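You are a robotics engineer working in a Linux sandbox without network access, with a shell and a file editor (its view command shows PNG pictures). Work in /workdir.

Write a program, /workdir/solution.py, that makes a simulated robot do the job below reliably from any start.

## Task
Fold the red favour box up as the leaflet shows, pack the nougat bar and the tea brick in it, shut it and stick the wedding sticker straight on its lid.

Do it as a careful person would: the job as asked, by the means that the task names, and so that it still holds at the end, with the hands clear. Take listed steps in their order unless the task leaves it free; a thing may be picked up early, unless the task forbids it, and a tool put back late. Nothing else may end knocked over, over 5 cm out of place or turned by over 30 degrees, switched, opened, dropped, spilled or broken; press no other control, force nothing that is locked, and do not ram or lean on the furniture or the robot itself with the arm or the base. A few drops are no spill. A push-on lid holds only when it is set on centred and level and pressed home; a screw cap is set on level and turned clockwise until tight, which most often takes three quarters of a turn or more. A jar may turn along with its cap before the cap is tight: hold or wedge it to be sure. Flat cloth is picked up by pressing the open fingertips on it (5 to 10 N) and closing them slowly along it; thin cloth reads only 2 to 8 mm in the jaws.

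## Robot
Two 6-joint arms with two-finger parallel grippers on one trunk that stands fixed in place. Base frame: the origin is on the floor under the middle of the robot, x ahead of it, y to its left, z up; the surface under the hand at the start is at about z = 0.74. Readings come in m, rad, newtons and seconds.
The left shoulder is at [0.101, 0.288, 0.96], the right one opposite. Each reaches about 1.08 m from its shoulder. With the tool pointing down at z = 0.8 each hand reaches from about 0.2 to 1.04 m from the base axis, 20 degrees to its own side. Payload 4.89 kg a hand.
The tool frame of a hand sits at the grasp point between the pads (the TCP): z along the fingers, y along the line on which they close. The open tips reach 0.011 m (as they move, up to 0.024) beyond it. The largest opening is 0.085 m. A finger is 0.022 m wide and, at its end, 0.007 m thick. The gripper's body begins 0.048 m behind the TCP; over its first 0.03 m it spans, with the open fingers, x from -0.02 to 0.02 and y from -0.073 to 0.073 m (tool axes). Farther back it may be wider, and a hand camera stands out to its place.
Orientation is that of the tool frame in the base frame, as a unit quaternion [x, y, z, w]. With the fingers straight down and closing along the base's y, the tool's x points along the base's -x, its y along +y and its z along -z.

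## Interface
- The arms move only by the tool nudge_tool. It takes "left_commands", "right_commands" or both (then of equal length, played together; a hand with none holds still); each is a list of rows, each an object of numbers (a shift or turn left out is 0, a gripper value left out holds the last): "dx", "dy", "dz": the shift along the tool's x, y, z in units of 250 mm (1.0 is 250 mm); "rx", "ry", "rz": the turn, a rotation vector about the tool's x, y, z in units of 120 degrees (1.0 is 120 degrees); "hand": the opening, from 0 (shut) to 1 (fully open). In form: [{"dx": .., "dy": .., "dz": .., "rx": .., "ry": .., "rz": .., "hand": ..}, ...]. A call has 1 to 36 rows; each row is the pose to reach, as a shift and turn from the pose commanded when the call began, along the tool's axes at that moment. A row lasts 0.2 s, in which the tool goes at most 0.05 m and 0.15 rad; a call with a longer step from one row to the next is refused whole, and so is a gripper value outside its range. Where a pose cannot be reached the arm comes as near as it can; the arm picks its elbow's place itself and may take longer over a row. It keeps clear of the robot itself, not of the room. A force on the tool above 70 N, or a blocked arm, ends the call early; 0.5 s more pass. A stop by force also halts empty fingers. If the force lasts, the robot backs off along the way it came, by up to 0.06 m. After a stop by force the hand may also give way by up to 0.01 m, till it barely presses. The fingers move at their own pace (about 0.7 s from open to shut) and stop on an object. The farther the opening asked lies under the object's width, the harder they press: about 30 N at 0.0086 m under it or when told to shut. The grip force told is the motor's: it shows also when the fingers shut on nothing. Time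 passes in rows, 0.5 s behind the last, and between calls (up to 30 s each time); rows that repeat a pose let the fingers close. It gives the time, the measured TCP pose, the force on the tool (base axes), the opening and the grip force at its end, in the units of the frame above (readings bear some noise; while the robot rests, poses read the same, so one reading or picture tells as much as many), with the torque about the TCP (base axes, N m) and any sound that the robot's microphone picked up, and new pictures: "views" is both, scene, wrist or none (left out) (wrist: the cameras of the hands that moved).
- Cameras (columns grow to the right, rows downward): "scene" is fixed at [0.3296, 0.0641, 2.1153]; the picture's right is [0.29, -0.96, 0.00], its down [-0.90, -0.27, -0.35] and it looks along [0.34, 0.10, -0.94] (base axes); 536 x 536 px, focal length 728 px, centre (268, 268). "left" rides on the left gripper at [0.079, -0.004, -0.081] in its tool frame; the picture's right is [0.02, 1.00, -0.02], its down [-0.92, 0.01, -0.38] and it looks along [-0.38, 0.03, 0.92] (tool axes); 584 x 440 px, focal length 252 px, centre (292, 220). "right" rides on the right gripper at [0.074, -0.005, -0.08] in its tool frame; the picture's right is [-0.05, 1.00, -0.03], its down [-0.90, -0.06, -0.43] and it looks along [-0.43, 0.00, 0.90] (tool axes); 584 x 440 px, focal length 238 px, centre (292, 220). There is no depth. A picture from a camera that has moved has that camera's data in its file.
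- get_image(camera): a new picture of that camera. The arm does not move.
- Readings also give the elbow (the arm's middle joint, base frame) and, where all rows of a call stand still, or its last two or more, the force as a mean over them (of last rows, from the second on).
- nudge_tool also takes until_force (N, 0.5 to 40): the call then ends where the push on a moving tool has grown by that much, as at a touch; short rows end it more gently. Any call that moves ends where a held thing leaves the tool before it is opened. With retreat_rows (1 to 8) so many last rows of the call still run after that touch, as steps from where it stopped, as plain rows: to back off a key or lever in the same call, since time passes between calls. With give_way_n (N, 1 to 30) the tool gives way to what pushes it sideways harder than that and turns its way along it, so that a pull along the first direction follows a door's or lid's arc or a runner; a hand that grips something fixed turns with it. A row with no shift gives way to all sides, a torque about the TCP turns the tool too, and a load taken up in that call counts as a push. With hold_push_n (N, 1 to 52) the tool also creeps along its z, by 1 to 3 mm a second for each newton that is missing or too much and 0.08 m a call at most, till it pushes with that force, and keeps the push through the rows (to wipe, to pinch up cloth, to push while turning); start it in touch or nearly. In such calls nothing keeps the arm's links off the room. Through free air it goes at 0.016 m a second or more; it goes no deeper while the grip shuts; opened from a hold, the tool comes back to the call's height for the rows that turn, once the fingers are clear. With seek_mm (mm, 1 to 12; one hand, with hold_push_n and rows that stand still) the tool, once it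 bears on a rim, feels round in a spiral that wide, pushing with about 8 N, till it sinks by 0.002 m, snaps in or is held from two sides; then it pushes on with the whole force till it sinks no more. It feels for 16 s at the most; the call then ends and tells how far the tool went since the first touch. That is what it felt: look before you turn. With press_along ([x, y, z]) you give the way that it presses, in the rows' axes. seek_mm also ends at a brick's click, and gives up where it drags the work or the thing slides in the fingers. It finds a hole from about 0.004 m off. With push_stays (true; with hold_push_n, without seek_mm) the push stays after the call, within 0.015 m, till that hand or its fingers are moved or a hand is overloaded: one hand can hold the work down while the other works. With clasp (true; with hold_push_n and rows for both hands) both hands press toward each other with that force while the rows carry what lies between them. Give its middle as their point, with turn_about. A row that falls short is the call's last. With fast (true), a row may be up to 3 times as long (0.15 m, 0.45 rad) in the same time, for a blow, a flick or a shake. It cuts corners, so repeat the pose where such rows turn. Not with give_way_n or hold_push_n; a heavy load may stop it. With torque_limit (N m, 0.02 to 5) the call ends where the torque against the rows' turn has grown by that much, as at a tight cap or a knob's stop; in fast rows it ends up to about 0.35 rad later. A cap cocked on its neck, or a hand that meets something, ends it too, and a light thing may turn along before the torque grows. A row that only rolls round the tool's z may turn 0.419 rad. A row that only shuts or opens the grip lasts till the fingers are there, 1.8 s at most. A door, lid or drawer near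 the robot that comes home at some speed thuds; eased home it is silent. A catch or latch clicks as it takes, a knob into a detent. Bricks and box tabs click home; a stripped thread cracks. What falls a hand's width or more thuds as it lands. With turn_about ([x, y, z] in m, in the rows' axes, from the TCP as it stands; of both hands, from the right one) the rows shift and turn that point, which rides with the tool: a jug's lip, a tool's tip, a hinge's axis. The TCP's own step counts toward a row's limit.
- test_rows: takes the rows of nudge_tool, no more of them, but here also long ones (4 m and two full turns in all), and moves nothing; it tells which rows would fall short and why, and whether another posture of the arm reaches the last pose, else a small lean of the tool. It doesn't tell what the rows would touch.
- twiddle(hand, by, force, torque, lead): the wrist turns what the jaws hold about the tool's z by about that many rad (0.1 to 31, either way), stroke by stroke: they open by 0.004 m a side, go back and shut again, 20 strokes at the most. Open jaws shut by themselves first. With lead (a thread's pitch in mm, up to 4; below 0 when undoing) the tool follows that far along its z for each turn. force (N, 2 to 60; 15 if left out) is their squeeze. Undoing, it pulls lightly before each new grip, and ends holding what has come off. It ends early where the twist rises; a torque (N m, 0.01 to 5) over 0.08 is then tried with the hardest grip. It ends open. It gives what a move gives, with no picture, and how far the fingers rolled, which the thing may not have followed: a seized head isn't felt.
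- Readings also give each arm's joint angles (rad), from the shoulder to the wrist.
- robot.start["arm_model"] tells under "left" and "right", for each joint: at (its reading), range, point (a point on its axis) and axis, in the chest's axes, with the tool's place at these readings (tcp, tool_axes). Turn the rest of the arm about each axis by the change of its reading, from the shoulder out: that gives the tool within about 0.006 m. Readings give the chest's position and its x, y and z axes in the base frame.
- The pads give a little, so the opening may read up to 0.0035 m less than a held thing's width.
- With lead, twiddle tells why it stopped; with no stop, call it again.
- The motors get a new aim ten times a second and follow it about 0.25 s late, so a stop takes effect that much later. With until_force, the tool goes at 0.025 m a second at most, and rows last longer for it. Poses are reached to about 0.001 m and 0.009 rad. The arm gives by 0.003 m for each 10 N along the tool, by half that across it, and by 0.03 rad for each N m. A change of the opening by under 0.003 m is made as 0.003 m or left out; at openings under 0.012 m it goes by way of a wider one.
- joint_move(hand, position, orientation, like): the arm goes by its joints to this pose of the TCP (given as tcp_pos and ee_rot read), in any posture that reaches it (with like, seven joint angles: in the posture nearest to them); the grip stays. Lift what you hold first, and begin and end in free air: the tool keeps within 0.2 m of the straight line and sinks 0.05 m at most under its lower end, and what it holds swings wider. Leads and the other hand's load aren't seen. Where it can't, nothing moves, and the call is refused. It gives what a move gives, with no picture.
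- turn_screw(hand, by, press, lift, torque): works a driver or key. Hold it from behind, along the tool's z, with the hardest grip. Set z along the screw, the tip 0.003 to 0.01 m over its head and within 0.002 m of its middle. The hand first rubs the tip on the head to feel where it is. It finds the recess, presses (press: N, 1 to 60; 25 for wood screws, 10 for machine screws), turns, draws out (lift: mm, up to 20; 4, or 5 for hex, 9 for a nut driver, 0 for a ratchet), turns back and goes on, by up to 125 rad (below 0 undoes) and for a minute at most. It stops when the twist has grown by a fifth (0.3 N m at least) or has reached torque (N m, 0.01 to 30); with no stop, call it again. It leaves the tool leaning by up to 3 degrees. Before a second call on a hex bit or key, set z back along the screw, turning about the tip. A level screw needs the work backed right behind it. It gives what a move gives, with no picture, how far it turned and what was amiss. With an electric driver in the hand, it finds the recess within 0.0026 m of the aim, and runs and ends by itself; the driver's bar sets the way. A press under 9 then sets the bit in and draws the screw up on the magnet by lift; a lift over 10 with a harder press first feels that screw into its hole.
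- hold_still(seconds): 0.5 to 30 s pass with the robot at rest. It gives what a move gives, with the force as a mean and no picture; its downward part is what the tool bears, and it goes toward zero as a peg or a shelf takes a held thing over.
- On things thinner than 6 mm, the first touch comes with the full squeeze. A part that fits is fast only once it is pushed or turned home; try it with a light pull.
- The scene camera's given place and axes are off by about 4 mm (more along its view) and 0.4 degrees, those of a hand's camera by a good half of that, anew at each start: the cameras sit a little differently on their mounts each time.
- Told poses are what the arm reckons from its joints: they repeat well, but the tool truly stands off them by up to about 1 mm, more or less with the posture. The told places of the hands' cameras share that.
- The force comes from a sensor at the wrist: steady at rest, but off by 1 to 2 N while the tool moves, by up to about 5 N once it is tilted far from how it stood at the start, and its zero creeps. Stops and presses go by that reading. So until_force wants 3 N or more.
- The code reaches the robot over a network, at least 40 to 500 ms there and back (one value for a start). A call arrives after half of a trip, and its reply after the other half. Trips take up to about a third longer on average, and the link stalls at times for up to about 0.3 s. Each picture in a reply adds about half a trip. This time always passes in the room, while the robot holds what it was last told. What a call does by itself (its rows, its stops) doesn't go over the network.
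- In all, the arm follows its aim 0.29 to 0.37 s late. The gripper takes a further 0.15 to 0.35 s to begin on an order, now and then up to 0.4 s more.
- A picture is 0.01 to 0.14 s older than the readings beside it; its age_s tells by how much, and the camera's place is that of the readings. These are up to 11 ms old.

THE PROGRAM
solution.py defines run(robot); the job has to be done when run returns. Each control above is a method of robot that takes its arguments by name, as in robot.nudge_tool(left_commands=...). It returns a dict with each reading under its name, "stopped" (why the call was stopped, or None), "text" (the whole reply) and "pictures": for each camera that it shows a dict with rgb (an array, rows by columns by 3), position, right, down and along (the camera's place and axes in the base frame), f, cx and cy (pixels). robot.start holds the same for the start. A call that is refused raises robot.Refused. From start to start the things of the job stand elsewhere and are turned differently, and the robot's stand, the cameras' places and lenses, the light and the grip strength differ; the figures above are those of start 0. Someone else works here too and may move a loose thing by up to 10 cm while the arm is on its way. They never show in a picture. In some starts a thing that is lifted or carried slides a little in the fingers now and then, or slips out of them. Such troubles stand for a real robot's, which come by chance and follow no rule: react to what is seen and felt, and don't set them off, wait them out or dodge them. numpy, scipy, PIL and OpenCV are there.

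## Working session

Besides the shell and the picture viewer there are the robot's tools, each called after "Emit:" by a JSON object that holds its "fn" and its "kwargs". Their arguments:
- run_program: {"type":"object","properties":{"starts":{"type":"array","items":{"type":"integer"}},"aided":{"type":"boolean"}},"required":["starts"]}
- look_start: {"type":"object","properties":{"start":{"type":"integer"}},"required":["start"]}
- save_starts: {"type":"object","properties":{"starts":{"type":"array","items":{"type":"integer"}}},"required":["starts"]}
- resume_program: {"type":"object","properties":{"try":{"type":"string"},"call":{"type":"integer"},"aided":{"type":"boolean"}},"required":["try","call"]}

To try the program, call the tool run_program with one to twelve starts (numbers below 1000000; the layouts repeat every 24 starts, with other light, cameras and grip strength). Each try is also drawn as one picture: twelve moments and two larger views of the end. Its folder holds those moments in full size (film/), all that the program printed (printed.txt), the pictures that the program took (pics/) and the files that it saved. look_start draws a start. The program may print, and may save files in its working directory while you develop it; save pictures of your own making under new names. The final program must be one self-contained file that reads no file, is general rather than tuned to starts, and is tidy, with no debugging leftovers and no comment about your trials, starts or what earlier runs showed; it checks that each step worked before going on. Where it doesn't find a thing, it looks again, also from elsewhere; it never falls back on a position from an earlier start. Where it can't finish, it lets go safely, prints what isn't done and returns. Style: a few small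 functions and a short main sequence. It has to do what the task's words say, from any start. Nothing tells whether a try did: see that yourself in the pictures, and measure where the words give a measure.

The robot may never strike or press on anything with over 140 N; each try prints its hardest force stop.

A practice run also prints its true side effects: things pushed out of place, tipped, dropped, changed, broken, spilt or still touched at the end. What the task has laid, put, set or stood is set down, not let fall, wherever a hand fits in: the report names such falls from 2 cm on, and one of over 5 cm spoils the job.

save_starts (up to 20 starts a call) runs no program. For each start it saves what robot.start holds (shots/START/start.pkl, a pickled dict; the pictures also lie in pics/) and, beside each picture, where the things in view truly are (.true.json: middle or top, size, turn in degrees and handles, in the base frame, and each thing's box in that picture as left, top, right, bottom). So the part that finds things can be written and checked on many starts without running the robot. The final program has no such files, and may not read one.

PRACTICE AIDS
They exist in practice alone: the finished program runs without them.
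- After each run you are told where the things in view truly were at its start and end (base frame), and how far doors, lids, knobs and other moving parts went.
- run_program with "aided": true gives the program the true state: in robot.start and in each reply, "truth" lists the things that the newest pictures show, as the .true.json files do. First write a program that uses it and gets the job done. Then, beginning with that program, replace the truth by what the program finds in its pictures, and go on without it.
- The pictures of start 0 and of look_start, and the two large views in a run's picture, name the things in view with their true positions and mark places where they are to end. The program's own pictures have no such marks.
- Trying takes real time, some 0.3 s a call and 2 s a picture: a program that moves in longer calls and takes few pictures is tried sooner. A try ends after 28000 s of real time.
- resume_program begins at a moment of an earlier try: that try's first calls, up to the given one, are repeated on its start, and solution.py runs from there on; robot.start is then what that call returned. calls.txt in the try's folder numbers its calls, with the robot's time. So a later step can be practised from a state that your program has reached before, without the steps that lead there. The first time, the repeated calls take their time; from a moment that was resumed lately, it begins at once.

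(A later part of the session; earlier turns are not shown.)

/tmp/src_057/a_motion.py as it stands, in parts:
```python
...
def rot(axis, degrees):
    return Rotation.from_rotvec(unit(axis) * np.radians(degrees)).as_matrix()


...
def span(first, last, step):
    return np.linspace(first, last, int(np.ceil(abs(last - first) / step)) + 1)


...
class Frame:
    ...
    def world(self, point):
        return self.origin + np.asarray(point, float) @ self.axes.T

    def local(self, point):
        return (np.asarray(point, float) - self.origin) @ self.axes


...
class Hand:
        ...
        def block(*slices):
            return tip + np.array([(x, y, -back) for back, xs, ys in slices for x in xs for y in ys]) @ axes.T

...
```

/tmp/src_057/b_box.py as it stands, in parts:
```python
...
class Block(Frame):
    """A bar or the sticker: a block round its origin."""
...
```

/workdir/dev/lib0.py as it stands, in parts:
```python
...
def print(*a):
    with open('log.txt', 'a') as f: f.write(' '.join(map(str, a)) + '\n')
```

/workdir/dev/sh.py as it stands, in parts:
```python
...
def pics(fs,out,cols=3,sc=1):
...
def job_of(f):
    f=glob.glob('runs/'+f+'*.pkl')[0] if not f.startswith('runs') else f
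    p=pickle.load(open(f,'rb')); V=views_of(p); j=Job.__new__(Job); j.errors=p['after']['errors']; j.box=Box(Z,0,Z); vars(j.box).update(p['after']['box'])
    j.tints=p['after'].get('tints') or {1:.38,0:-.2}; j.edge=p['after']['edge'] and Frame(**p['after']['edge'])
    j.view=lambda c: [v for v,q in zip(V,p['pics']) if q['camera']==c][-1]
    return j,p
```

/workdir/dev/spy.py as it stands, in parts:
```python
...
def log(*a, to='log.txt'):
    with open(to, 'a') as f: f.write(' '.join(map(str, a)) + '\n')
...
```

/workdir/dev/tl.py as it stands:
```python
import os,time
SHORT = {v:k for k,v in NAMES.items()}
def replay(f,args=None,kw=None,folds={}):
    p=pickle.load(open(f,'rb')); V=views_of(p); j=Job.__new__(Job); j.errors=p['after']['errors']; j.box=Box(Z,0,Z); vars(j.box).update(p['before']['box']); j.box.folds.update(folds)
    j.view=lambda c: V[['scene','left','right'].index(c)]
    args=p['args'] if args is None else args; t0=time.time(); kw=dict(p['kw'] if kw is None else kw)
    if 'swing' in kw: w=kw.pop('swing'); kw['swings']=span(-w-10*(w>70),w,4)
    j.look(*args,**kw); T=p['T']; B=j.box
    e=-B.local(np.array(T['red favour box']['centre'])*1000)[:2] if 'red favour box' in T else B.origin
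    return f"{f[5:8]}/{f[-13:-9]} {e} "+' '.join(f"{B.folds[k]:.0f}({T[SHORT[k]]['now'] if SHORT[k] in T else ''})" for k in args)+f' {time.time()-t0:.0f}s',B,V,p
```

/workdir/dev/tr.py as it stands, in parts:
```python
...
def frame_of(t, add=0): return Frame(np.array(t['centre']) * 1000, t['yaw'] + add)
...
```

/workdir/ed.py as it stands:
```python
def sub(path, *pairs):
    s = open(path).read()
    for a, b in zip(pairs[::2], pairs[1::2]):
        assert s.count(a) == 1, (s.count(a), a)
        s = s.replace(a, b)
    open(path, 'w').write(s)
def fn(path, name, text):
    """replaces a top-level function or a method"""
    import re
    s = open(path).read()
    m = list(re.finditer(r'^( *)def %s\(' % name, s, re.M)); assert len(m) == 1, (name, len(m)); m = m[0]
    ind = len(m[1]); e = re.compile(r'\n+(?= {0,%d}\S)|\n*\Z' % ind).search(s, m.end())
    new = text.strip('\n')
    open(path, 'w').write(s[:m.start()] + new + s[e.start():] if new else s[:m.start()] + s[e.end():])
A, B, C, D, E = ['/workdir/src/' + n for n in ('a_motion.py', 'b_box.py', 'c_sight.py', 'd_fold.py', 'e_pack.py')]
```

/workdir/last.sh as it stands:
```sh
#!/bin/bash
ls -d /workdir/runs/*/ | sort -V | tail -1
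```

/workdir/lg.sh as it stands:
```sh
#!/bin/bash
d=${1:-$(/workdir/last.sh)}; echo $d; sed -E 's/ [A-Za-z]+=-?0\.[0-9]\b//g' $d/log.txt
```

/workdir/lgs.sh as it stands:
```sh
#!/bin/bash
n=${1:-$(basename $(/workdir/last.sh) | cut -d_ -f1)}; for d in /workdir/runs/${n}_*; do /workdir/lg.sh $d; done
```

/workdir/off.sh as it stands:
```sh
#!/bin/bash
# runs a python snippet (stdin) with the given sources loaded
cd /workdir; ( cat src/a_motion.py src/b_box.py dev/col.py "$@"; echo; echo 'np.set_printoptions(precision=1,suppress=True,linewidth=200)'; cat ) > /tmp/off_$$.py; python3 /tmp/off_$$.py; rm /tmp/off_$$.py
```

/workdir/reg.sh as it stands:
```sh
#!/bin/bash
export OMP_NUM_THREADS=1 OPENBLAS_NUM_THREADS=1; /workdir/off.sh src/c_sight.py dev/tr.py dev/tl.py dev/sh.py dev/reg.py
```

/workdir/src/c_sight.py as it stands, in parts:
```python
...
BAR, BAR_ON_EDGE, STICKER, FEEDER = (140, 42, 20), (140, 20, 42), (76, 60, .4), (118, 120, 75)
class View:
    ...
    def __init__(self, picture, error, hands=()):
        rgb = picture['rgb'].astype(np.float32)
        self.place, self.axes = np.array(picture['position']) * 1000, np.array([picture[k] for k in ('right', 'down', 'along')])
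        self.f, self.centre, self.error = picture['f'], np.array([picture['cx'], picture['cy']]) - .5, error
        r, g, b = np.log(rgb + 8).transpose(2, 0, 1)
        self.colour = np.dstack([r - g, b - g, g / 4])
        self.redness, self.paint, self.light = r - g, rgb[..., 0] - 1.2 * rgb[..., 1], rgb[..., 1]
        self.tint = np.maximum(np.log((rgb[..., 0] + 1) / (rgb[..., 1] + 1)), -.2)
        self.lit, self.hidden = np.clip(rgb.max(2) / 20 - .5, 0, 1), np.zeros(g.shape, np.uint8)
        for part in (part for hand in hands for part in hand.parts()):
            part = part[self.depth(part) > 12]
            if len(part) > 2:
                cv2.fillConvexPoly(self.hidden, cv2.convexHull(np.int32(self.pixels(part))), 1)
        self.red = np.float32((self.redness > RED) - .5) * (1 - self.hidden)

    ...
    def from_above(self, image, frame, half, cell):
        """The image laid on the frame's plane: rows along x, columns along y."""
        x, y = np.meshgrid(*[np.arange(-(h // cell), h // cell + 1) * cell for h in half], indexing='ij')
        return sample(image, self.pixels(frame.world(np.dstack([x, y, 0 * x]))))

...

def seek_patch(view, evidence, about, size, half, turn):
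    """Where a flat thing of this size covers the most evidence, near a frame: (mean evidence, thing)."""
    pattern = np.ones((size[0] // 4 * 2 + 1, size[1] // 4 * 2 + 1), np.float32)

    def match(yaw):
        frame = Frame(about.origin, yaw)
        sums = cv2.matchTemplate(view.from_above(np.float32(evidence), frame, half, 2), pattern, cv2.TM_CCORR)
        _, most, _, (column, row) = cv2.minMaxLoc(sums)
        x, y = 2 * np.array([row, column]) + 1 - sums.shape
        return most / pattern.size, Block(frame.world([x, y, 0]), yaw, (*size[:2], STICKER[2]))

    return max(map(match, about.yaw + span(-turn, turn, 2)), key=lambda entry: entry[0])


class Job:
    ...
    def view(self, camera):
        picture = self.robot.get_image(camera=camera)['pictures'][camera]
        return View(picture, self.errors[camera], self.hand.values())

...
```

Emit:
{"fn": "run_program", "kwargs": {"starts": [1,2,6,9,18,22], "aided": true}}

```text
start 1: the program ran to its end; ended at 198 s after 84 calls; force stops 0; side effects: fav seal is still touched; picture: runs/059_start1/film.png
truly, at the start (base frame, m): red favour box middle [0.739, -0.2, 0.733], turned -84.0 degrees; nougat bar middle [1.026, 0.049, 0.742], turned -157.0 degrees; red favour box inside top [0.744, -0.199, 0.735], turned -84.0 degrees; tea brick middle [0.793, 0.138, 0.742], turned -158.0 degrees; wedding sticker middle [0.715, -0.544, 0.806], turned -118.0 degrees; red favour box left inner wall middle [0.717, 0.001, 0.733], turned to 0.0 degrees (shut 90.0, open 0.0); red favour box left front ear middle [0.639, -0.09, 0.733], turned to -0.0 degrees (shut 90.0, open 0.0); red favour box left wall top middle [0.721, -0.034, 0.733], turned to 0.0 degrees (shut 90.0, open 0.0);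 red favour box left outer wall middle [0.725, -0.069, 0.733], turned to -0.0 degrees (shut 90.0, open 0.0); red favour box right front ear middle [0.665, -0.329, 0.733], turned to -0.0 degrees (shut 90.0, open 0.0); red favour box front wall middle [0.651, -0.21, 0.733], turned to 0.0 degrees (shut 90.0, open 0.0); red favour box right wall top middle [0.758, -0.366, 0.733], turned to 0.0 degrees (shut 90.0, open 0.0); red favour box right outer wall middle [0.754, -0.33, 0.733], turned to -0.0 degrees (shut 90.0, open 0.0); red favour box right inner wall middle [0.761, -0.401, 0.733], turned to 0.0 degrees (shut 90.0, open 0.0); red favour box left back ear middle [0.813, -0.07, 0.733], turned to 0.0 degrees (shut 90.0, open 0.0); label feeder middle [0.755, -0.565, 0.769], turned -118.0 degrees
truly, at the end (base frame, m): red favour box middle [0.739, -0.2, 0.733], turned -84.0 degrees; nougat bar middle [0.891, 0.085, 0.742], turned -157.0 degrees; red favour box inside top [0.744, -0.199, 0.735], turned -84.0 degrees; tea brick middle [0.794, 0.136, 0.742], turned -156.0 degrees; wedding sticker middle [0.716, -0.373, 0.863], turned -85.0 degrees; red favour box left outer wall middle [0.725, -0.069, 0.733], turned to -0.0 degrees (shut 90.0, open 0.0); red favour box left wall top middle [0.721, -0.034, 0.733], turned to 0.0 degrees (shut 90.0, open 0.0); red favour box left inner wall middle [0.717, 0.001, 0.733], turned to 0.0 degrees (shut 90.0, open 0.0); red favour box left front ear middle [0.639, -0.09, 0.733], turned to -0.0 degrees (shut 90.0, open 0.0); red favour box right front ear middle [0.665, -0.329, 0.733], turned to -0.0 degrees (shut 90.0, open 0.0); red favour box left back ear middle [0.813, -0.07, 0.733], turned to 0.0 degrees (shut 90.0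, open 0.0); red favour box right wall top middle [0.758, -0.366, 0.733], turned to 0.0 degrees (shut 90.0, open 0.0); red favour box right inner wall middle [0.761, -0.401, 0.733], turned to 0.0 degrees (shut 90.0, open 0.0); red favour box right outer wall middle [0.754, -0.33, 0.733], turned to -0.0 degrees (shut 90.0, open 0.0); red favour box front wall middle [0.651, -0.21, 0.733], turned to 0.0 degrees (shut 90.0, open 0.0); red favour box back wall middle [0.828, -0.19, 0.733], turned to -0.0 degrees (shut 90.0, open 0.0)
truly, parts that move: red favour box left inner wall turns from 90 (shut) to 0 (open) degrees: 0 at the start, 0 to 0 on the way, 0 at the end; red favour box left front ear turns from 90 (shut) to 0 (open) degrees: -0 at the start, -0 to -0 on the way, -0 at the end; red favour box left wall top turns from 90 (shut) to 0 (open) degrees: 0 at the start, 0 to 0 on the way, 0 at the end; red favour box left outer wall turns from 90 (shut) to 0 (open) degrees: -0 at the start, -0 to -0 on the way, -0 at the end; red favour box right front ear turns from 90 (shut) to 0 (open) degrees: -0 at the start, -0 to -0 on the way, -0 at the end; red favour box front wall turns from 90 (shut) to 0 (open) degrees: 0 at the start, 0 to 0 on the way, 0 at the end; red favour box right wall top turns from 90 (shut) to 0 (open) degrees: 0 at the start, 0 to 0 on the way, 0 at the end; red favour box right outer wall turns from 90 (shut) to 0 (open) degrees: -0 at the start, -0 to -0 on the way, -0 at the end

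start 2: the program ran to its end; ended at 169 s after 73 calls; force stops 0; side effects: fav seal is still touched; picture: runs/059_start2/film.png
truly, at the start (base frame, m): red favour box middle [0.723, -0.143, 0.732], turned -99.0 degrees; nougat bar middle [0.924, 0.125, 0.74], turned -104.0 degrees; red favour box inside top [0.727, -0.144, 0.733], turned -99.0 degrees; tea brick middle [1.065, 0.115, 0.74], turned -87.0 degrees; wedding sticker middle [0.832, -0.452, 0.805], turned -100.0 degrees; red favour box right inner wall middle [0.692, -0.343, 0.732], turned to 0.0 degrees (shut 90.0, open 0.0); red favour box right wall top middle [0.697, -0.308, 0.732], turned to 0.0 degrees (shut 90.0, open 0.0); red favour box left front ear middle [0.656, -0.012, 0.732], turned to -0.0 degrees (shut 90.0, open 0.0); label feeder middle [0.876, -0.46, 0.768], turned -100.0 degrees; red favour box right outer wall middle [0.703, -0.273, 0.732], turned to -0.0 degrees (shut 90.0, open 0.0); red favour box right front ear middle [0.619, -0.248, 0.732], turned to -0.0 degrees (shut 90.0, open 0.0); red favour box left inner wall middle [0.754, 0.057, 0.732], turned to 0.0 degrees (shut 90.0, open 0.0); red favour box left wall top middle [0.749, 0.022, 0.732], turned to 0.0 degrees (shut 90.0, open 0.0); red favour box right back ear middle [0.791, -0.275, 0.732], turned to 0.0 degrees (shut 90.0, open 0.0); red favour box left outer wall middle [0.743, -0.014, 0.732], turned to -0.0 degrees (shut 90.0, open 0.0); red favour box front wall middle [0.636, -0.13, 0.732], turned to -0.0 degrees (shut 90.0, open 0.0)
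truly, at the end (base frame, m): red favour box middle [0.723, -0.143, 0.732], turned -99.0 degrees; nougat bar middle [0.924, 0.125, 0.74], turned -103.0 degrees; red favour box inside top [0.727, -0.144, 0.733], turned -99.0 degrees; tea brick middle [0.955, 0.304, 0.74], turned -87.0 degrees; wedding sticker middle [0.659, -0.305, 0.86], turned -99.0 degrees; red favour box left outer wall middle [0.743, -0.014, 0.732], turned to -0.0 degrees (shut 90.0, open 0.0); red favour box left wall top middle [0.749, 0.022, 0.732], turned to 0.0 degrees (shut 90.0, open 0.0); red favour box left inner wall middle [0.754, 0.057, 0.732], turned to 0.0 degrees (shut 90.0, open 0.0); red favour box left front ear middle [0.656, -0.012, 0.732], turned to -0.0 degrees (shut 90.0, open 0.0); red favour box right front ear middle [0.619, -0.248, 0.732], turned to 0.0 degrees (shut 90.0, open 0.0); red favour box left back ear middle [0.828, -0.039, 0.732], turned to 0.0 degrees (shut 90.0, open 0.0); red favour box right wall top middle [0.697, -0.308, 0.732], turned to 0.0 degrees (shut 90.0, open 0.0); red favour box right inner wall middle [0.692, -0.343, 0.732], turned to 0.0 degrees (shut 90.0, open 0.0); red favour box right outer wall middle [0.703, -0.273, 0.732], turned to -0.0 degrees (shut 90.0, open 0.0); red favour box front wall middle [0.636, -0.13, 0.732], turned to -0.0 degrees (shut 90.0, open 0.0); red favour box back wall middle [0.811, -0.157, 0.732], turned to -0.0 degrees (shut 90.0, open 0.0)
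truly, parts that move: red favour box right inner wall turns from 90 (shut) to 0 (open) degrees: 0 at the start, 0 to 0 on the way, 0 at the end; red favour box right wall top turns from 90 (shut) to 0 (open) degrees: 0 at the start, 0 to 0 on the way, 0 at the end; red favour box left front ear turns from 90 (shut) to 0 (open) degrees: -0 at the start, -0 to -0 on the way, -0 at the end; red favour box right outer wall turns from 90 (shut) to 0 (open) degrees: -0 at the start, -0 to -0 on the way, -0 at the end; red favour box right front ear turns from 90 (shut) to 0 (open) degrees: -0 at the start, -0 to -0 on the way, 0 at the end; red favour box left inner wall turns from 90 (shut) to 0 (open) degrees: 0 at the start, 0 to 0 on the way, 0 at the end; red favour box left wall top turns from 90 (shut) to 0 (open) degrees: 0 at the start, 0 to 0 on the way, 0 at the end; red favour box right back ear turns from 90 (shut) to 0 (open) degrees: 0 at the start, 0 to 0 on the way, 0 at the end

start 6: the program ran to its end; ended at 267 s after 116 calls; force stops 0; side effects: fav seal is still touched; picture: runs/059_start6/film.png
truly, at the start (base frame, m): red favour box middle [0.763, -0.091, 0.749], turned -117.0 degrees; nougat bar middle [1.002, 0.126, 0.757], turned -27.0 degrees; red favour box inside top [0.767, -0.093, 0.75], turned -117.0 degrees; tea brick middle [0.995, 0.01, 0.757], turned -23.0 degrees; wedding sticker middle [0.943, -0.456, 0.822], turned -104.0 degrees; red favour box right inner wall middle [0.67, -0.271, 0.749], turned to 0.0 degrees (shut 90.0, open 0.0); red favour box right wall top middle [0.686, -0.24, 0.749], turned to 0.0 degrees (shut 90.0, open 0.0); red favour box right outer wall middle [0.703, -0.208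, 0.749], turned to -0.0 degrees (shut 90.0, open 0.0); red favour box right front ear middle [0.63, -0.158, 0.749], turned to -0.0 degrees (shut 90.0, open 0.0); red favour box left front ear middle [0.74, 0.056, 0.749], turned to -0.0 degrees (shut 90.0, open 0.0); red favour box front wall middle [0.684, -0.05, 0.749], turned to 0.0 degrees (shut 90.0, open 0.0); red favour box right back ear middle [0.786, -0.238, 0.749], turned to 0.0 degrees (shut 90.0, open 0.0); red favour box left outer wall middle [0.824, 0.025, 0.749], turned to -0.0 degrees (shut 90.0, open 0.0); red favour box left wall top middle [0.84, 0.057, 0.749], turned to 0.0 degrees (shut 90.0, open 0.0); red favour box right lid wing middle [0.87, -0.272, 0.749], turned to 0.0 degrees (shut 90.0, open 0.0); red favour box left inner wall middle [0.856, 0.088, 0.749], turned to 0.0 degrees (shut 90.0, open 0.0)
truly, at the end (base frame, m): red favour box middle [0.727, -0.101, 0.749], turned -101.0 degrees; nougat bar middle [0.925, 0.147, 0.757], turned -28.0 degrees; red favour box inside top [0.731, -0.101, 0.751], turned -101.0 degrees; tea brick middle [0.89, 0.071, 0.757], turned -23.0 degrees; wedding sticker middle [0.652, -0.224, 0.879], turned -118.0 degrees; red favour box left wall top middle [0.76, 0.063, 0.749], turned to 0.0 degrees (shut 90.0, open 0.0); red favour box left back ear middle [0.837, 0.0, 0.749], turned to 0.0 degrees (shut 90.0, open 0.0); red favour box left outer wall middle [0.753, 0.028, 0.749], turned to -0.0 degrees (shut 90.0, open 0.0); red favour box left inner wall middle [0.767, 0.098, 0.749], turned to 0.0 degrees (shut 90.0, open 0.0); red favour box right front ear middle [0.617, -0.201, 0.749], turned to 0.0 degrees (shut 90.0, open 0.0); red favour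 box right outer wall middle [0.701, -0.229, 0.749], turned to 0.0 degrees (shut 90.0, open 0.0); red favour box left lid wing middle [0.923, -0.027, 0.749], turned to 0.0 degrees (shut 90.0, open 0.0); red favour box right wall top middle [0.694, -0.264, 0.749], turned to -0.0 degrees (shut 90.0, open 0.0); red favour box left front ear middle [0.665, 0.035, 0.749], turned to 0.0 degrees (shut 90.0, open 0.0); red favour box right inner wall middle [0.687, -0.299, 0.749], turned to -0.0 degrees (shut 90.0, open 0.0); red favour box front wall middle [0.64, -0.083, 0.749], turned to 0.0 degrees (shut 90.0, open 0.0)
truly, parts that move: red favour box right inner wall turns from 90 (shut) to 0 (open) degrees: 0 at the start, 0 to 0 on the way, -0 at the end; red favour box right wall top turns from 90 (shut) to 0 (open) degrees: 0 at the start, 0 to 0 on the way, -0 at the end; red favour box right outer wall turns from 90 (shut) to 0 (open) degrees: -0 at the start, -0 to -0 on the way, 0 at the end; red favour box right front ear turns from 90 (shut) to 0 (open) degrees: -0 at the start, -0 to -0 on the way, 0 at the end; red favour box left front ear turns from 90 (shut) to 0 (open) degrees: -0 at the start, -0 to -0 on the way, 0 at the end; red favour box front wall turns from 90 (shut) to 0 (open) degrees: 0 at the start, 0 to 0 on the way, 0 at the end; red favour box right back ear turns from 90 (shut) to 0 (open) degrees: 0 at the start, 0 to 0 on the way, 0 at the end; red favour box left outer wall turns from 90 (shut) to 0 (open) degrees: -0 at the start, -0 to -0 on the way, -0 at the end

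start 9: the program ran to its end; ended at 238 s after 99 calls; force stops 0; side effects: fav seal is still touched; picture: runs/059_start9/film.png
truly, at the start (base frame, m): red favour box middle [0.74, -0.143, 0.751], turned -97.0 degrees; nougat bar middle [1.004, 0.07, 0.759], turned -83.0 degrees; red favour box inside top [0.744, -0.143, 0.752], turned -97.0 degrees; tea brick middle [0.753, 0.251, 0.759], turned -93.0 degrees; wedding sticker middle [0.769, -0.461, 0.824], turned -94.0 degrees; red favour box right front ear middle [0.637, -0.245, 0.751], turned to -0.0 degrees (shut 90.0, open 0.0); red favour box left inner wall middle [0.764, 0.047, 0.751], turned to 0.0 degrees (shut 90.0, open 0.0); red favour box right inner wall middle [0.715, -0.332, 0.751], turned to 0.0 degrees (shut 90.0, open 0.0); red favour box right wall top middle [0.72, -0.299, 0.751], turned to 0.0 degrees (shut 90.0, open 0.0); red favour box right outer wall middle [0.724, -0.265, 0.751], turned to -0.0 degrees (shut 90.0, open 0.0); red favour box left wall top middle [0.76, 0.013, 0.751], turned to 0.0 degrees (shut 90.0, open 0.0); red favour box left front ear middle [0.666, -0.018, 0.751], turned to -0.0 degrees (shut 90.0, open 0.0); red favour box left outer wall middle [0.755, -0.021, 0.751], turned to -0.0 degrees (shut 90.0, open 0.0); red favour box front wall middle [0.65, -0.131, 0.751], turned to 0.0 degrees (shut 90.0, open 0.0); red favour box right back ear middle [0.813, -0.268, 0.751], turned to 0.0 degrees (shut 90.0, open 0.0); label feeder middle [0.814, -0.464, 0.787], turned -94.0 degrees
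truly, at the end (base frame, m): red favour box middle [0.74, -0.143, 0.751], turned -97.0 degrees; nougat bar middle [0.907, 0.096, 0.759], turned -78.0 degrees; red favour box inside top [0.744, -0.143, 0.752], turned -97.0 degrees; tea brick middle [0.747, 0.252, 0.759], turned -93.0 degrees; wedding sticker middle [0.678, -0.3, 0.877], turned -97.0 degrees; red favour box left outer wall middle [0.755, -0.021, 0.751], turned to 0.0 degrees (shut 90.0, open 0.0); red favour box left inner wall middle [0.764, 0.047, 0.751], turned to -0.0 degrees (shut 90.0, open 0.0); red favour box left front ear middle [0.666, -0.018, 0.751], turned to 0.0 degrees (shut 90.0, open 0.0); red favour box right front ear middle [0.637, -0.245, 0.751], turned to 0.0 degrees (shut 90.0, open 0.0); red favour box left back ear middle [0.842, -0.041, 0.751], turned to 0.0 degrees (shut 90.0, open 0.0); red favour box right wall top middle [0.72, -0.299, 0.751], turned to -0.0 degrees (shut 90.0, open 0.0); red favour box right inner wall middle [0.715, -0.332, 0.751], turned to -0.0 degrees (shut 90.0, open 0.0); red favour box right outer wall middle [0.724, -0.265, 0.751], turned to 0.0 degrees (shut 90.0, open 0.0); red favour box front wall middle [0.65, -0.131, 0.751], turned to 0.0 degrees (shut 90.0, open 0.0); red favour box back wall middle [0.83, -0.154, 0.751], turned to -0.0 degrees (shut 90.0, open 0.0); red favour box right back ear middle [0.813, -0.268, 0.751], turned to 0.0 degrees (shut 90.0, open 0.0)
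truly, parts that move: red favour box right front ear turns from 90 (shut) to 0 (open) degrees: -0 at the start, -0 to -0 on the way, 0 at the end; red favour box left inner wall turns from 90 (shut) to 0 (open) degrees: 0 at the start, 0 to 0 on the way, -0 at the end; red favour box right inner wall turns from 90 (shut) to 0 (open) degrees: 0 at the start, 0 to 0 on the way, -0 at the end; red favour box right wall top turns from 90 (shut) to 0 (open) degrees: 0 at the start, 0 to 0 on the way, -0 at the end; red favour box right outer wall turns from 90 (shut) to 0 (open) degrees: -0 at the start, -0 to -0 on the way, 0 at the end; red favour box left wall top turns from 90 (shut) to 0 (open) degrees: 0 at the start, 0 to 0 on the way, -0 at the end; red favour box left front ear turns from 90 (shut) to 0 (open) degrees: -0 at the start, -0 to -0 on the way, 0 at the end; red favour box left outer wall turns from 90 (shut) to 0 (open) degrees: -0 at the start, -0 to -0 on the way, 0 at the end

start 18: the program ran to its end; ended at 284 s after 142 calls; force stops 0; side effects: none; picture: runs/059_start18/film.png
truly, at the start (base frame, m): red favour box middle [0.739, 0.118, 0.742], turned -98.0 degrees; nougat bar middle [0.9, 0.279, 0.75], turned -34.0 degrees; red favour box inside top [0.744, 0.118, 0.743], turned -98.0 degrees; tea brick middle [1.047, 0.233, 0.75], turned 124.0 degrees; wedding sticker middle [0.794, -0.247, 0.815], turned -132.0 degrees; label feeder middle [0.827, -0.277, 0.778], turned -132.0 degrees; red favour box right inner wall middle [0.715, -0.065, 0.742], turned to 0.0 degrees (shut 90.0, open 0.0); red favour box right wall top middle [0.719, -0.034, 0.742], turned to 0.0 degrees (shut 90.0, open 0.0);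 red favour box right outer wall middle [0.723, -0.002, 0.742], turned to -0.0 degrees (shut 90.0, open 0.0); red favour box left front ear middle [0.67, 0.243, 0.742], turned to -0.0 degrees (shut 90.0, open 0.0); red favour box left inner wall middle [0.763, 0.302, 0.742], turned to 0.0 degrees (shut 90.0, open 0.0); red favour box right front ear middle [0.64, 0.016, 0.742], turned to -0.0 degrees (shut 90.0, open 0.0); red favour box right back ear middle [0.808, -0.006, 0.742], turned to 0.0 degrees (shut 90.0, open 0.0); red favour box left wall top middle [0.759, 0.271, 0.742], turned to 0.0 degrees (shut 90.0, open 0.0); red favour box left outer wall middle [0.755, 0.239, 0.742], turned to -0.0 degrees (shut 90.0, open 0.0); red favour box right lid wing middle [0.895, -0.005, 0.742], turned to 0.0 degrees (shut 90.0, open 0.0)
truly, at the end (base frame, m): red favour box middle [0.739, 0.118, 0.742], turned -98.0 degrees; nougat bar middle [0.9, 0.279, 0.75], turned -34.0 degrees; red favour box inside top [0.744, 0.118, 0.743], turned -98.0 degrees; tea brick middle [0.957, 0.388, 0.75], turned 124.0 degrees; wedding sticker middle [0.715, -0.181, 0.741], turned -132.0 degrees; red favour box left wall top middle [0.759, 0.271, 0.742], turned to -0.0 degrees (shut 90.0, open 0.0); red favour box left outer wall middle [0.755, 0.239, 0.742], turned to -0.0 degrees (shut 90.0, open 0.0); label feeder middle [0.827, -0.277, 0.778], turned -132.0 degrees; red favour box left inner wall middle [0.763, 0.302, 0.742], turned to 0.0 degrees (shut 90.0, open 0.0); red favour box left front ear middle [0.67, 0.243, 0.742], turned to 0.0 degrees (shut 90.0, open 0.0); red favour box left back ear middle [0.838, 0.221, 0.742], turned to 0.0 degrees (shut 90.0, open 0.0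); red favour box right inner wall middle [0.715, -0.065, 0.742], turned to 0.0 degrees (shut 90.0, open 0.0); red favour box front wall middle [0.654, 0.13, 0.742], turned to -0.0 degrees (shut 90.0, open 0.0); red favour box back wall middle [0.825, 0.107, 0.742], turned to -0.0 degrees (shut 90.0, open 0.0); red favour box right wall top middle [0.719, -0.034, 0.742], turned to -0.0 degrees (shut 90.0, open 0.0); red favour box left lid wing middle [0.922, 0.197, 0.742], turned to 0.0 degrees (shut 90.0, open 0.0)
truly, parts that move: red favour box right inner wall turns from 90 (shut) to 0 (open) degrees: 0 at the start, 0 to 0 on the way, 0 at the end; red favour box right wall top turns from 90 (shut) to 0 (open) degrees: 0 at the start, 0 to 0 on the way, -0 at the end; red favour box right outer wall turns from 90 (shut) to 0 (open) degrees: -0 at the start, -0 to -0 on the way, -0 at the end; red favour box left front ear turns from 90 (shut) to 0 (open) degrees: -0 at the start, -0 to -0 on the way, 0 at the end; red favour box left inner wall turns from 90 (shut) to 0 (open) degrees: 0 at the start, 0 to 0 on the way, 0 at the end; red favour box right front ear turns from 90 (shut) to 0 (open) degrees: -0 at the start, -0 to -0 on the way, 0 at the end; red favour box right back ear turns from 90 (shut) to 0 (open) degrees: 0 at the start, 0 to 0 on the way, 0 at the end; red favour box left wall top turns from 90 (shut) to 0 (open) degrees: 0 at the start, 0 to 0 on the way, -0 at the end

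start 22: the program ran to its end; ended at 264 s after 112 calls; force stops 0; side effects: fav seal is still touched; picture: runs/059_start22/film.png
truly, at the start (base frame, m): red favour box middle [0.73, -0.022, 0.748], turned -101.0 degrees; nougat bar middle [0.962, 0.176, 0.756], turned -95.0 degrees; red favour box inside top [0.734, -0.023, 0.749], turned -101.0 degrees; tea brick middle [1.04, 0.282, 0.756], turned 95.0 degrees; wedding sticker middle [0.884, -0.39, 0.821], turned -129.0 degrees; red favour box right inner wall middle [0.691, -0.213, 0.748], turned to 0.0 degrees (shut 90.0, open 0.0); red favour box right wall top middle [0.698, -0.179, 0.748], turned to 0.0 degrees (shut 90.0, open 0.0); label feeder middle [0.919, -0.419, 0.784], turned -129.0 degrees; red favour box right outer wall middle [0.705, -0.144, 0.748], turned to -0.0 degrees (shut 90.0, open 0.0); red favour box right back ear middle [0.793, -0.151, 0.748], turned to 0.0 degrees (shut 90.0, open 0.0); red favour box right front ear middle [0.621, -0.116, 0.748], turned to -0.0 degrees (shut 90.0, open 0.0); red favour box left inner wall middle [0.769, 0.169, 0.748], turned to 0.0 degrees (shut 90.0, open 0.0); red favour box left front ear middle [0.667, 0.107, 0.748], turned to -0.0 degrees (shut 90.0, open 0.0); red favour box left wall top middle [0.762, 0.135, 0.748], turned to 0.0 degrees (shut 90.0, open 0.0); red favour box right lid wing middle [0.883, -0.16, 0.748], turned to 0.0 degrees (shut 90.0, open 0.0); red favour box left outer wall middle [0.755, 0.1, 0.748], turned to -0.0 degrees (shut 90.0, open 0.0)
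truly, at the end (base frame, m): red favour box middle [0.73, -0.022, 0.748], turned -101.0 degrees; nougat bar middle [0.937, 0.209, 0.756], turned -90.0 degrees; red favour box inside top [0.734, -0.023, 0.75], turned -101.0 degrees; tea brick middle [0.954, 0.366, 0.756], turned 98.0 degrees; wedding sticker middle [0.656, -0.174, 0.879], turned -101.0 degrees; red favour box left outer wall middle [0.755, 0.1, 0.748], turned to 0.0 degrees (shut 90.0, open 0.0); red favour box left wall top middle [0.762, 0.135, 0.748], turned to 0.0 degrees (shut 90.0, open 0.0); red favour box left inner wall middle [0.769, 0.169, 0.748], turned to 0.0 degrees (shut 90.0, open 0.0); red favour box left front ear middle [0.667, 0.107, 0.748], turned to 0.0 degrees (shut 90.0, open 0.0); red favour box right front ear middle [0.621, -0.116, 0.748], turned to -0.0 degrees (shut 90.0, open 0.0); red favour box left back ear middle [0.839, 0.072, 0.748], turned to 0.0 degrees (shut 90.0, open 0.0); red favour box right wall top middle [0.698, -0.179, 0.748], turned to 0.0 degrees (shut 90.0, open 0.0); red favour box right inner wall middle [0.691, -0.213, 0.748], turned to 0.0 degrees (shut 90.0, open 0.0); red favour box right outer wall middle [0.705, -0.144, 0.748], turned to -0.0 degrees (shut 90.0, open 0.0); red favour box front wall middle [0.643, -0.004, 0.748], turned to -0.0 degrees (shut 90.0, open 0.0); red favour box back wall middle [0.818, -0.04, 0.748], turned to -0.0 degrees (shut 90.0, open 0.0)
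truly, parts that move: red favour box right inner wall turns from 90 (shut) to 0 (open) degrees: 0 at the start, 0 to 0 on the way, 0 at the end; red favour box right wall top turns from 90 (shut) to 0 (open) degrees: 0 at the start, 0 to 0 on the way, 0 at the end; red favour box right outer wall turns from 90 (shut) to 0 (open) degrees: -0 at the start, -0 to -0 on the way, -0 at the end; red favour box right back ear turns from 90 (shut) to 0 (open) degrees: 0 at the start, 0 to 0 on the way, -0 at the end; red favour box right front ear turns from 90 (shut) to 0 (open) degrees: -0 at the start, -0 to -0 on the way, -0 at the end; red favour box left inner wall turns from 90 (shut) to 0 (open) degrees: 0 at the start, 0 to 0 on the way, 0 at the end; red favour box left front ear turns from 90 (shut) to 0 (open) degrees: -0 at the start, -0 to -0 on the way, 0 at the end; red favour box left wall top turns from 90 (shut) to 0 (open) degrees: 0 at the start, 0 to 0 on the way, 0 at the end
```

```bash
cd /workdir && ./lgs.sh 059; grep -h peel runs/059_start18/trace.txt | head -8; grep -h peel runs/059_start6/trace.txt | head -12
```

```text
/workdir/runs/059_start1
survey err [0.3 0.3 0.1] -0.0 LWH [199.7 114.1  64.2] [ 1.7  0.1 -0.2]
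0 drag -135,36
0 w40.5 f14
#62 bar near tea err [ 7.1 -2.2 -0.4] 2.6
1 w42.4 f19
{1: 0.4, 0: -0.2}
 #83 borne -60,-170,150 f-1,1,0 g0 w -42,-170,131/-1/44 
DONE 191
/workdir/runs/059_start18
survey err [ 0.1  0.5 -0.5] -0.0 LWH [188.1 115.3  57.1] [3.1 1.3 0.1]
#26 bar near None
0 w85.1 f0
#33 bar near None
0 w85.1 f0
#40 bar near None
0 w85.1 f0
#47 bar near None
0 w85.1 f0
#54 bar near None
0 w85.1 f0
1 drag -90,156
#72 bar near None
1 w84.8 f0
#79 bar near None
1 w84.8 f0
1 w42.0 f17
{0: -0.2}
#99 sticker near wed err [ 4.5  0.2 -0. ] 0.4
 #107 borne -60,-163,144 f1,0,-2 g0 w -45,-164,127/-1/44 
#110 sticker wed err [256.2 -13.9 -55. ] 56.0
#112 sticker near wed err [ 41.   -2.3 -10. ] 0.1
 #120 borne -61,-164,143 f1,1,-2 g0 w -45,-163,126/3/44 
#123 sticker wed err [254.5 -16.6 -54. ] 61.0
#125 sticker near wed err [40.6  0.8 -7. ] 0.0
 #133 borne -60,-164,143 f0,2,-2 g0 
#136 sticker wed err [62.8 -1.3 74. ] 2.0
#138 sticker near None
#140 sticker wed err [62.8 -1.3 74. ] 2.0
#142 sticker near None
EXC Trouble('the sticker does not come off its feeder') ['peel_sticker:1429']
/workdir/runs/059_start2
survey err [ 0.2 -0.2 -0.5] -0.1 LWH [198.7 112.3  65.2] [ 2.7  1.3 -0.1]
0 w40.8 f12
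1 drag -110,191
1 w42.1 f22
{1: 0.31, 0: -0.2}
 #72 borne -60,-170,151 f1,-1,0 g0 w -37,-170,130/-0/44 
DONE 165
/workdir/runs/059_start22
survey err [-0.2  0.2 -0.1] -0.2 LWH [186.5 114.6  63.6] [1.5 0.6 0.2]
0 drag -20,35
#36 bar near None
0 w85.3 f0
#43 bar near None
0 w85.3 f0
#50 bar near None
0 w85.3 f0
#57 bar near None
0 w85.3 f0
1 drag -85,85
#75 bar near None
1 w85.3 f0
#82 bar near None
1 w85.3 f0
#89 bar near None
1 w85.3 f0
#96 bar near None
1 w85.3 f0
{}
 #111 borne -60,-164,152 f2,-9,-2 g0 w -42,-164,133/0/44 
DONE 261
/workdir/runs/059_start6
survey err [-0.1  0.1 -0.4] 0.3 LWH [199.9 114.2  65. ] [ 2.9  1.2 -0.3]
0 drag -77,21
0 w41.2 f9
1 drag -104,60
#72 bar near None
1 w85.2 f0
#83 bar near None
1 w85.2 f0
1 w42.0 f18
{1: 0.45, 0: -0.16}
 #115 borne -60,-169,152 f2,2,0 g0 box -27,-25,0/16/0 w -38,-169,132/-1/43 
DONE 273
/workdir/runs/059_start9
survey err [-0.2 -0.2 -0.8] -0.1 LWH [184.9 118.7  61.4] [ 1.9 -0.3 -0.6]
0 drag -97,26
0 w41.3 f10
#49 bar near None
1 w85.0 f0
#56 bar near None
1 w85.0 f0
#63 bar near None
1 w85.0 f0
#70 bar near None
1 w85.0 f0
#77 bar near tea err [ 1.1 -5.3 -0.3] 0.0
1 w42.1 f17
{1: 0.44, 0: -0.2}
 #98 borne -60,-163,148 f-2,-4,2 g0 w -42,-163,129/0/44 
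DONE 217
#96 peel_sticker:1410 r:-149,-230,150.8 f-0,1,0 g85.1 
#98 peel_sticker:1412 r:97,-354,125.3 f-1,1,-0 g85.1 
#100 peel_sticker:1416 r:60,-327,91.2 f0,0,-1 g30.0 
#101 peel_sticker:1417 r:85,-344,82.0 f0,1,-2 g30.0 
#102 peel_sticker:1420 r:85,-344,81.7 f-0,1,-2 g0.3 
#103 peel_sticker:1422 r:98,-352,115.9 f0,1,-1 g0.3 
#104 peel_sticker:1423 r:93,-349,150.3 f-1,1,-2 g0.3 
#105 peel_sticker:1425 r:-60,-163,143.8 f1,0,-2 g0.3 
#104 peel_sticker:1410 r:-150,-230,150.0 f-0,1,0 g84.8 
#106 peel_sticker:1412 r:321,-244,126.9 f-0,1,0 g84.8 
#108 peel_sticker:1416 r:275,-256,91.4 f2,2,1 g30.0 
#109 peel_sticker:1417 r:303,-249,81.7 f1,2,-0 g30.0 
#110 peel_sticker:1420 r:304,-249,83.9 f2,3,4 g0.8 
#111 peel_sticker:1422 r:317,-245,113.9 f1,2,-0 g0.4 
#112 peel_sticker:1423 r:313,-246,149.8 f1,2,-0 g0.4 
#113 peel_sticker:1425 r:-60,-169,152.3 f2,2,0 g0.4 
```

```bash
cd /workdir && ./reg.sh <<'E'
pics(['059_start18/0026','059_start18/0072','059_start22/0036','059_start22/0075','059_start6/0072','059_start9/0049','059_start1/0062','059_start9/0077'],'v/a.png',4,.65)
E
```

```text
(no output)
```

View /workdir/v/a.png

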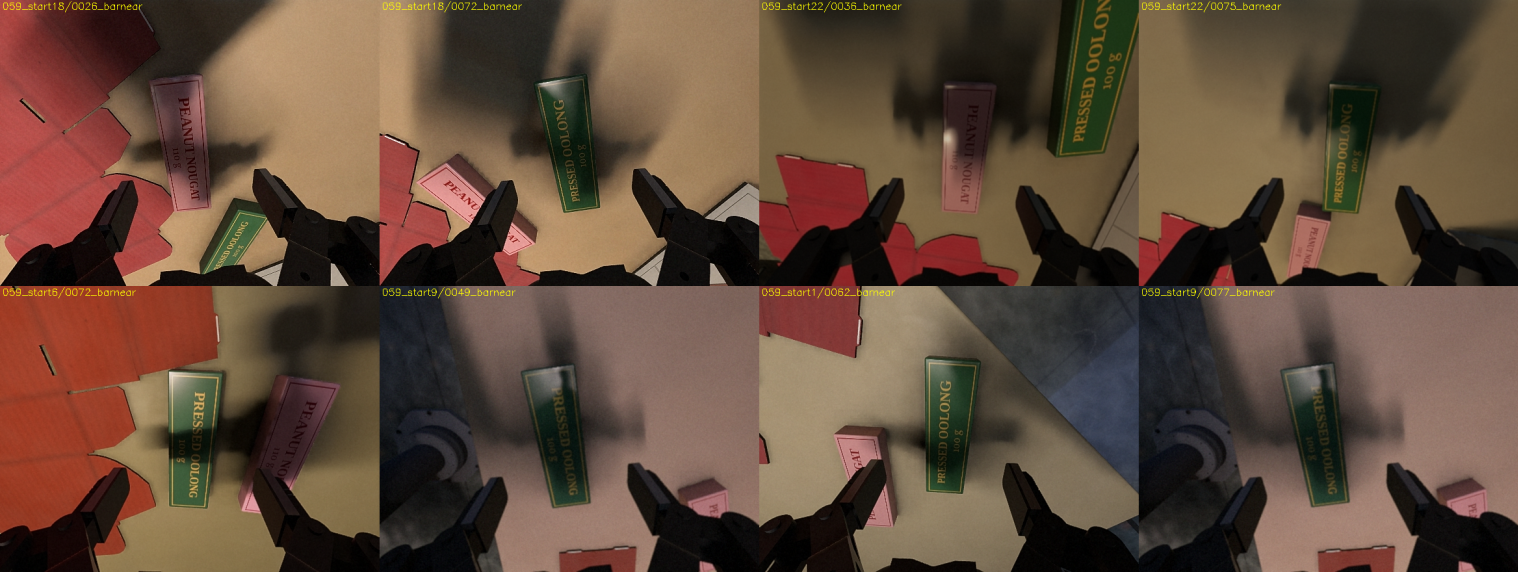

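```bash
cd /workdir && python3 - <<'E'
from ed import *
fn(C,'seek_patch','''
def seek_patch(view, evidence, about, size, half, turn, hollow=False):
    """Where a flat thing of this size, or just its outline, covers the most evidence: (mean evidence, thing)."""
    pattern = np.ones((int(size[0]), int(size[1])), np.float32)
    pattern[1:-1, 1:-1] = not hollow

    def match(yaw):
        frame = Frame(about.origin, yaw)
        sums = cv2.matchTemplate(view.from_above(np.float32(evidence), frame, half, 1), pattern, cv2.TM_CCORR)
        _, most, _, (column, row) = cv2.minMaxLoc(sums)
        x, y = np.array([row, column]) - np.subtract(sums.shape, 1) / 2
        return most / pattern.sum(), Block(frame.world([x, y, 0]), yaw, (*size[:2], STICKER[2]))

    return max(map(match, about.yaw + span(-turn, turn, 1.5)), key=lambda entry: entry[0])
''')
E
./reg.sh <<'E'
fs=sorted(glob.glob('runs/059*/*barnear.pkl'))+['runs/057_start4/0385_barnear.pkl','runs/057_start4/0412_barnear.pkl','runs/057_start4/0428_barnear.pkl','runs/057_start5/0374_barnear.pkl','runs/049_start8/0369_barnear.pkl','runs/049_start8/0403_barnear.pkl']
rng=np.random.default_rng(0); ims=[]; last=None
for f in fs:
    j,p=job_of(f); v=j.view('left'); tip=p['hands'][1][0]
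    t=min((p['T'][k] for k in ('nougat bar','tea brick') if k in p['T']),key=lambda t:np.linalg.norm(np.array(t['centre'])*1000-tip))
    if t['centre']==last: continue
    last=t['centre']
    F=frame_of(t); F.origin[2]+=10; F.yaw=(F.yaw+150)%180-150
    c=cv2.GaussianBlur(np.log(np.float32(v.rgb)+8),(0,0),.8)
    g=lambda k: np.linalg.norm(cv2.morphologyEx(c,cv2.MORPH_GRADIENT,np.ones((k,k))),axis=2)
    ev=np.tanh(g(3)/.4)*(1-v.hidden)
    H=Frame(F.world([*rng.uniform(-8,8,2),0]),F.yaw+rng.uniform(-7,7))
    s,b=seek_patch(v,ev,H,BAR,(100,51),12,True); o=[]
    for k in range(6):
        a=rng.uniform(0,360); H=Frame(F.world(rot(Z,a)@X*rng.uniform(30,100)),F.yaw+rng.uniform(-25,25)); s2,b2=seek_patch(v,ev,H,BAR,(100,51),12,True)
        if np.linalg.norm(b2.origin-F.origin)>6 and np.linalg.norm(b2.origin-H.origin)<24: o.append('%.2f'%s2)
    print(f[5:-12],t['name'][0],'%.2f'%s,F.local(b.origin)[:2],round(b.yaw-F.yaw),*o)
    ims.append(np.uint8(255*v.from_above(ev,F,(100,51),1)))
cv2.imwrite('v/a.png',np.hstack(ims[:15]))
E
```

```text
059_start1/0045 n 0.71 [-1.3 -0.2] 0 0.51
059_start1/0062 t 0.89 [-1.5 -0.7] 1 0.46
059_start18/0026 n 0.81 [-2.  -0.1] 0 0.59
059_start18/0072 t 0.94 [0.8 0.3] -1
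059_start2/0026 n 0.61 [-1.8  1.2] 1 0.25
059_start2/0051 t 0.92 [0.1 0.6] 0
059_start22/0036 n 0.66 [-2.3  0. ] 1 0.52 0.55 0.45
059_start22/0075 t 0.86 [1.7 0.1] 0
059_start6/0040 n 0.89 [-0.4  0.7] -1 0.50 0.33
059_start6/0072 t 0.88 [-0.3  0.6] 0
059_start9/0036 n 0.56 [-0.7  0.7] 0 0.45
059_start9/0049 t 0.87 [-0.1 -0.4] 0
057_start4/0385 n 0.60 [-1.6  0. ] 0
057_start4/0412 t 0.87 [ 0.7 -0.3] -1
057_start4/0428 t 0.88 [-0.7  0.9] 1
057_start5/0374 n 0.83 [-0.5 -0.9] 0
049_start8/0369 n 0.61 [-2.9 -0.7] 1
049_start8/0403 t 0.90 [-0.1 -1. ] -1 0.55
```

View /workdir/v/a.png

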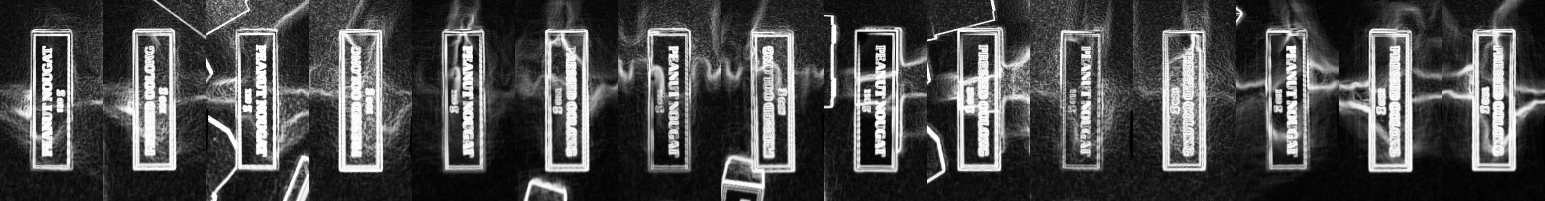

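```bash
cd /workdir && python3 - <<'E'
from ed import *
fn(C,'seek_patch','''
def seek_patch(view, evidence, pattern, about, half, turn):
    """Where the pattern, a mm to a cell, gathers the most evidence near a frame: (mean evidence, frame)."""
    def match(yaw):
        frame = Frame(about.origin, yaw)
        sums = cv2.matchTemplate(view.from_above(np.float32(evidence), frame, half, 1), np.float32(pattern), cv2.TM_CCORR)
        _, most, _, (column, row) = cv2.minMaxLoc(sums)
        x, y = np.array([row, column]) - np.subtract(sums.shape, 1) / 2
        return most / pattern.clip(0).sum(), Frame(frame.world([x, y, 0]), yaw)

    return max(map(match, about.yaw + span(-turn, turn, 1.5)), key=lambda entry: entry[0])


def seek_outline(view, block):
    """Where the outline of the block's top shows best, with plain ground round it, near where it is thought to be."""
    long, wide, _ = np.int32(block.size)
    pattern = np.pad(np.pad(np.pad(np.zeros((long - 2, wide - 2)), 1, constant_values=1), 6), 1, constant_values=-.7)
    sharp = np.linalg.norm(cv2.morphologyEx(cv2.GaussianBlur(view.logs, (0, 0), .8), cv2.MORPH_GRADIENT, np.ones((3, 3))), axis=2)
    top = Frame(block.world(block.size[2] / 2 * Z), block.yaw)
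    return seek_patch(view, np.tanh(sharp / .4) * (1 - view.hidden), pattern, top, (long / 2 + 37, wide / 2 + 37), 15)
''')
sub(C,"        r, g, b = np.log(rgb + 8).transpose(2, 0, 1)\n","        self.logs = np.log(rgb + 8)\n        r, g, b = self.logs.transpose(2, 0, 1)\n")
E
./reg.sh <<'E'
fs=sorted(glob.glob('runs/059*/*barnear.pkl'))+['runs/057_start4/0385_barnear.pkl','runs/057_start4/0412_barnear.pkl','runs/057_start4/0428_barnear.pkl','runs/057_start5/0374_barnear.pkl','runs/049_start8/0369_barnear.pkl','runs/049_start8/0403_barnear.pkl']+sorted(glob.glob('runs/*/*stnear.pkl'))
rng=np.random.default_rng(0); ims=[]; last=None
for f in fs:
    j,p=job_of(f); st='stnear' in f; v=j.view('right' if st else 'left'); tip=p['hands'][1][0]
    if st and ('wedding sticker' not in p['T'] or p['T']['wedding sticker']['tilt']>9 or '18/01' in f): continue
    t=p['T']['wedding sticker'] if st else min((p['T'][k] for k in ('nougat bar','tea brick') if k in p['T']),key=lambda t:np.linalg.norm(np.array(t['centre'])*1000-tip))
    if t['centre']==last: continue
    last=t['centre']; S=STICKER if st else BAR
    F=frame_of(t,90*st); F.yaw=(F.yaw+150)%180-150
    H=Block(F.world([*rng.uniform(-8,8,2),0]),F.yaw+rng.uniform(-7,7),S)
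    s,b=seek_outline(v,H); o=[0]
    for k in range(30):
        a=rng.uniform(0,360); H=Block(F.world(rot(Z,a)@X*rng.uniform(20,100)),F.yaw+rng.uniform(-25,25),S); s2,b2=seek_outline(v,H)
        if (np.linalg.norm(F.local(b2.origin)[:2])>6 or abs(b2.yaw-F.yaw)>4) and np.linalg.norm(H.local(b2.origin)[:2])<24 and abs(b2.yaw-H.yaw)<13: o.append(s2)
    print(f[5:-12],t['name'][0],'%.2f'%s,F.local(b.origin)[:2],round(b.yaw-F.yaw),'%.2f'%max(o))
E
```

```text
059_start1/0045 n 0.56 [-1.3 -0.2] 0 0.28
059_start1/0062 t 0.73 [-1.6 -0.9] 0 0.28
059_start18/0026 n 0.55 [-2.1  0.1] 1 0.29
059_start18/0072 t 0.72 [1.1 0.5] 1 0.27
059_start2/0026 n 0.53 [-1.8  0.5] 1 0.04
059_start2/0051 t 0.78 [0.1 0.5] 1 0.00
059_start22/0036 n 0.54 [-1.7 -0.4] 0 0.29
059_start22/0075 t 0.70 [ 1.1 -0.3] 0 0.32
059_start6/0040 n 0.72 [0.  0.3] 0 0.35
059_start6/0072 t 0.70 [-0.5  0.5] 1 0.31
059_start9/0036 n 0.34 [-0.   0.8] 1 0.26
059_start9/0049 t 0.72 [-0.  -0.8] 0 0.26
057_start4/0385 n 0.47 [-1.8  0.5] 1 0.00
057_start4/0412 t 0.71 [0.3 0.3] 1 0.00
057_start4/0428 t 0.75 [-0.2  0.5] -1 0.25
057_start5/0374 n 0.71 [-0.5 -0.2] 0 0.37
049_start8/0369 n 0.48 [-2.7 -0.6] 0 0.29
049_start8/0403 t 0.74 [-0.9 -0.2] -1 0.00
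050_start8/046 w 0.63 [ 1.2 -0.6] 1 0.42
057_start4/048 w 0.52 [3.3 1.2] 2 0.39
059_start1/007 w 0.60 [ 2.3 -0. ] 2 0.35
059_start18/009 w 0.71 [ 2.6 -0.3] 1 0.00
059_start2/006 w 0.66 [2.  1.1] 0 0.44
059_start22/010 w 0.59 [ 1.9 -0.7] 1 0.46
059_start6/010 w 0.71 [1.7 0.1] 0 0.44
059_start9/009 w 0.60 [2.3 0.7] 1 0.46
```

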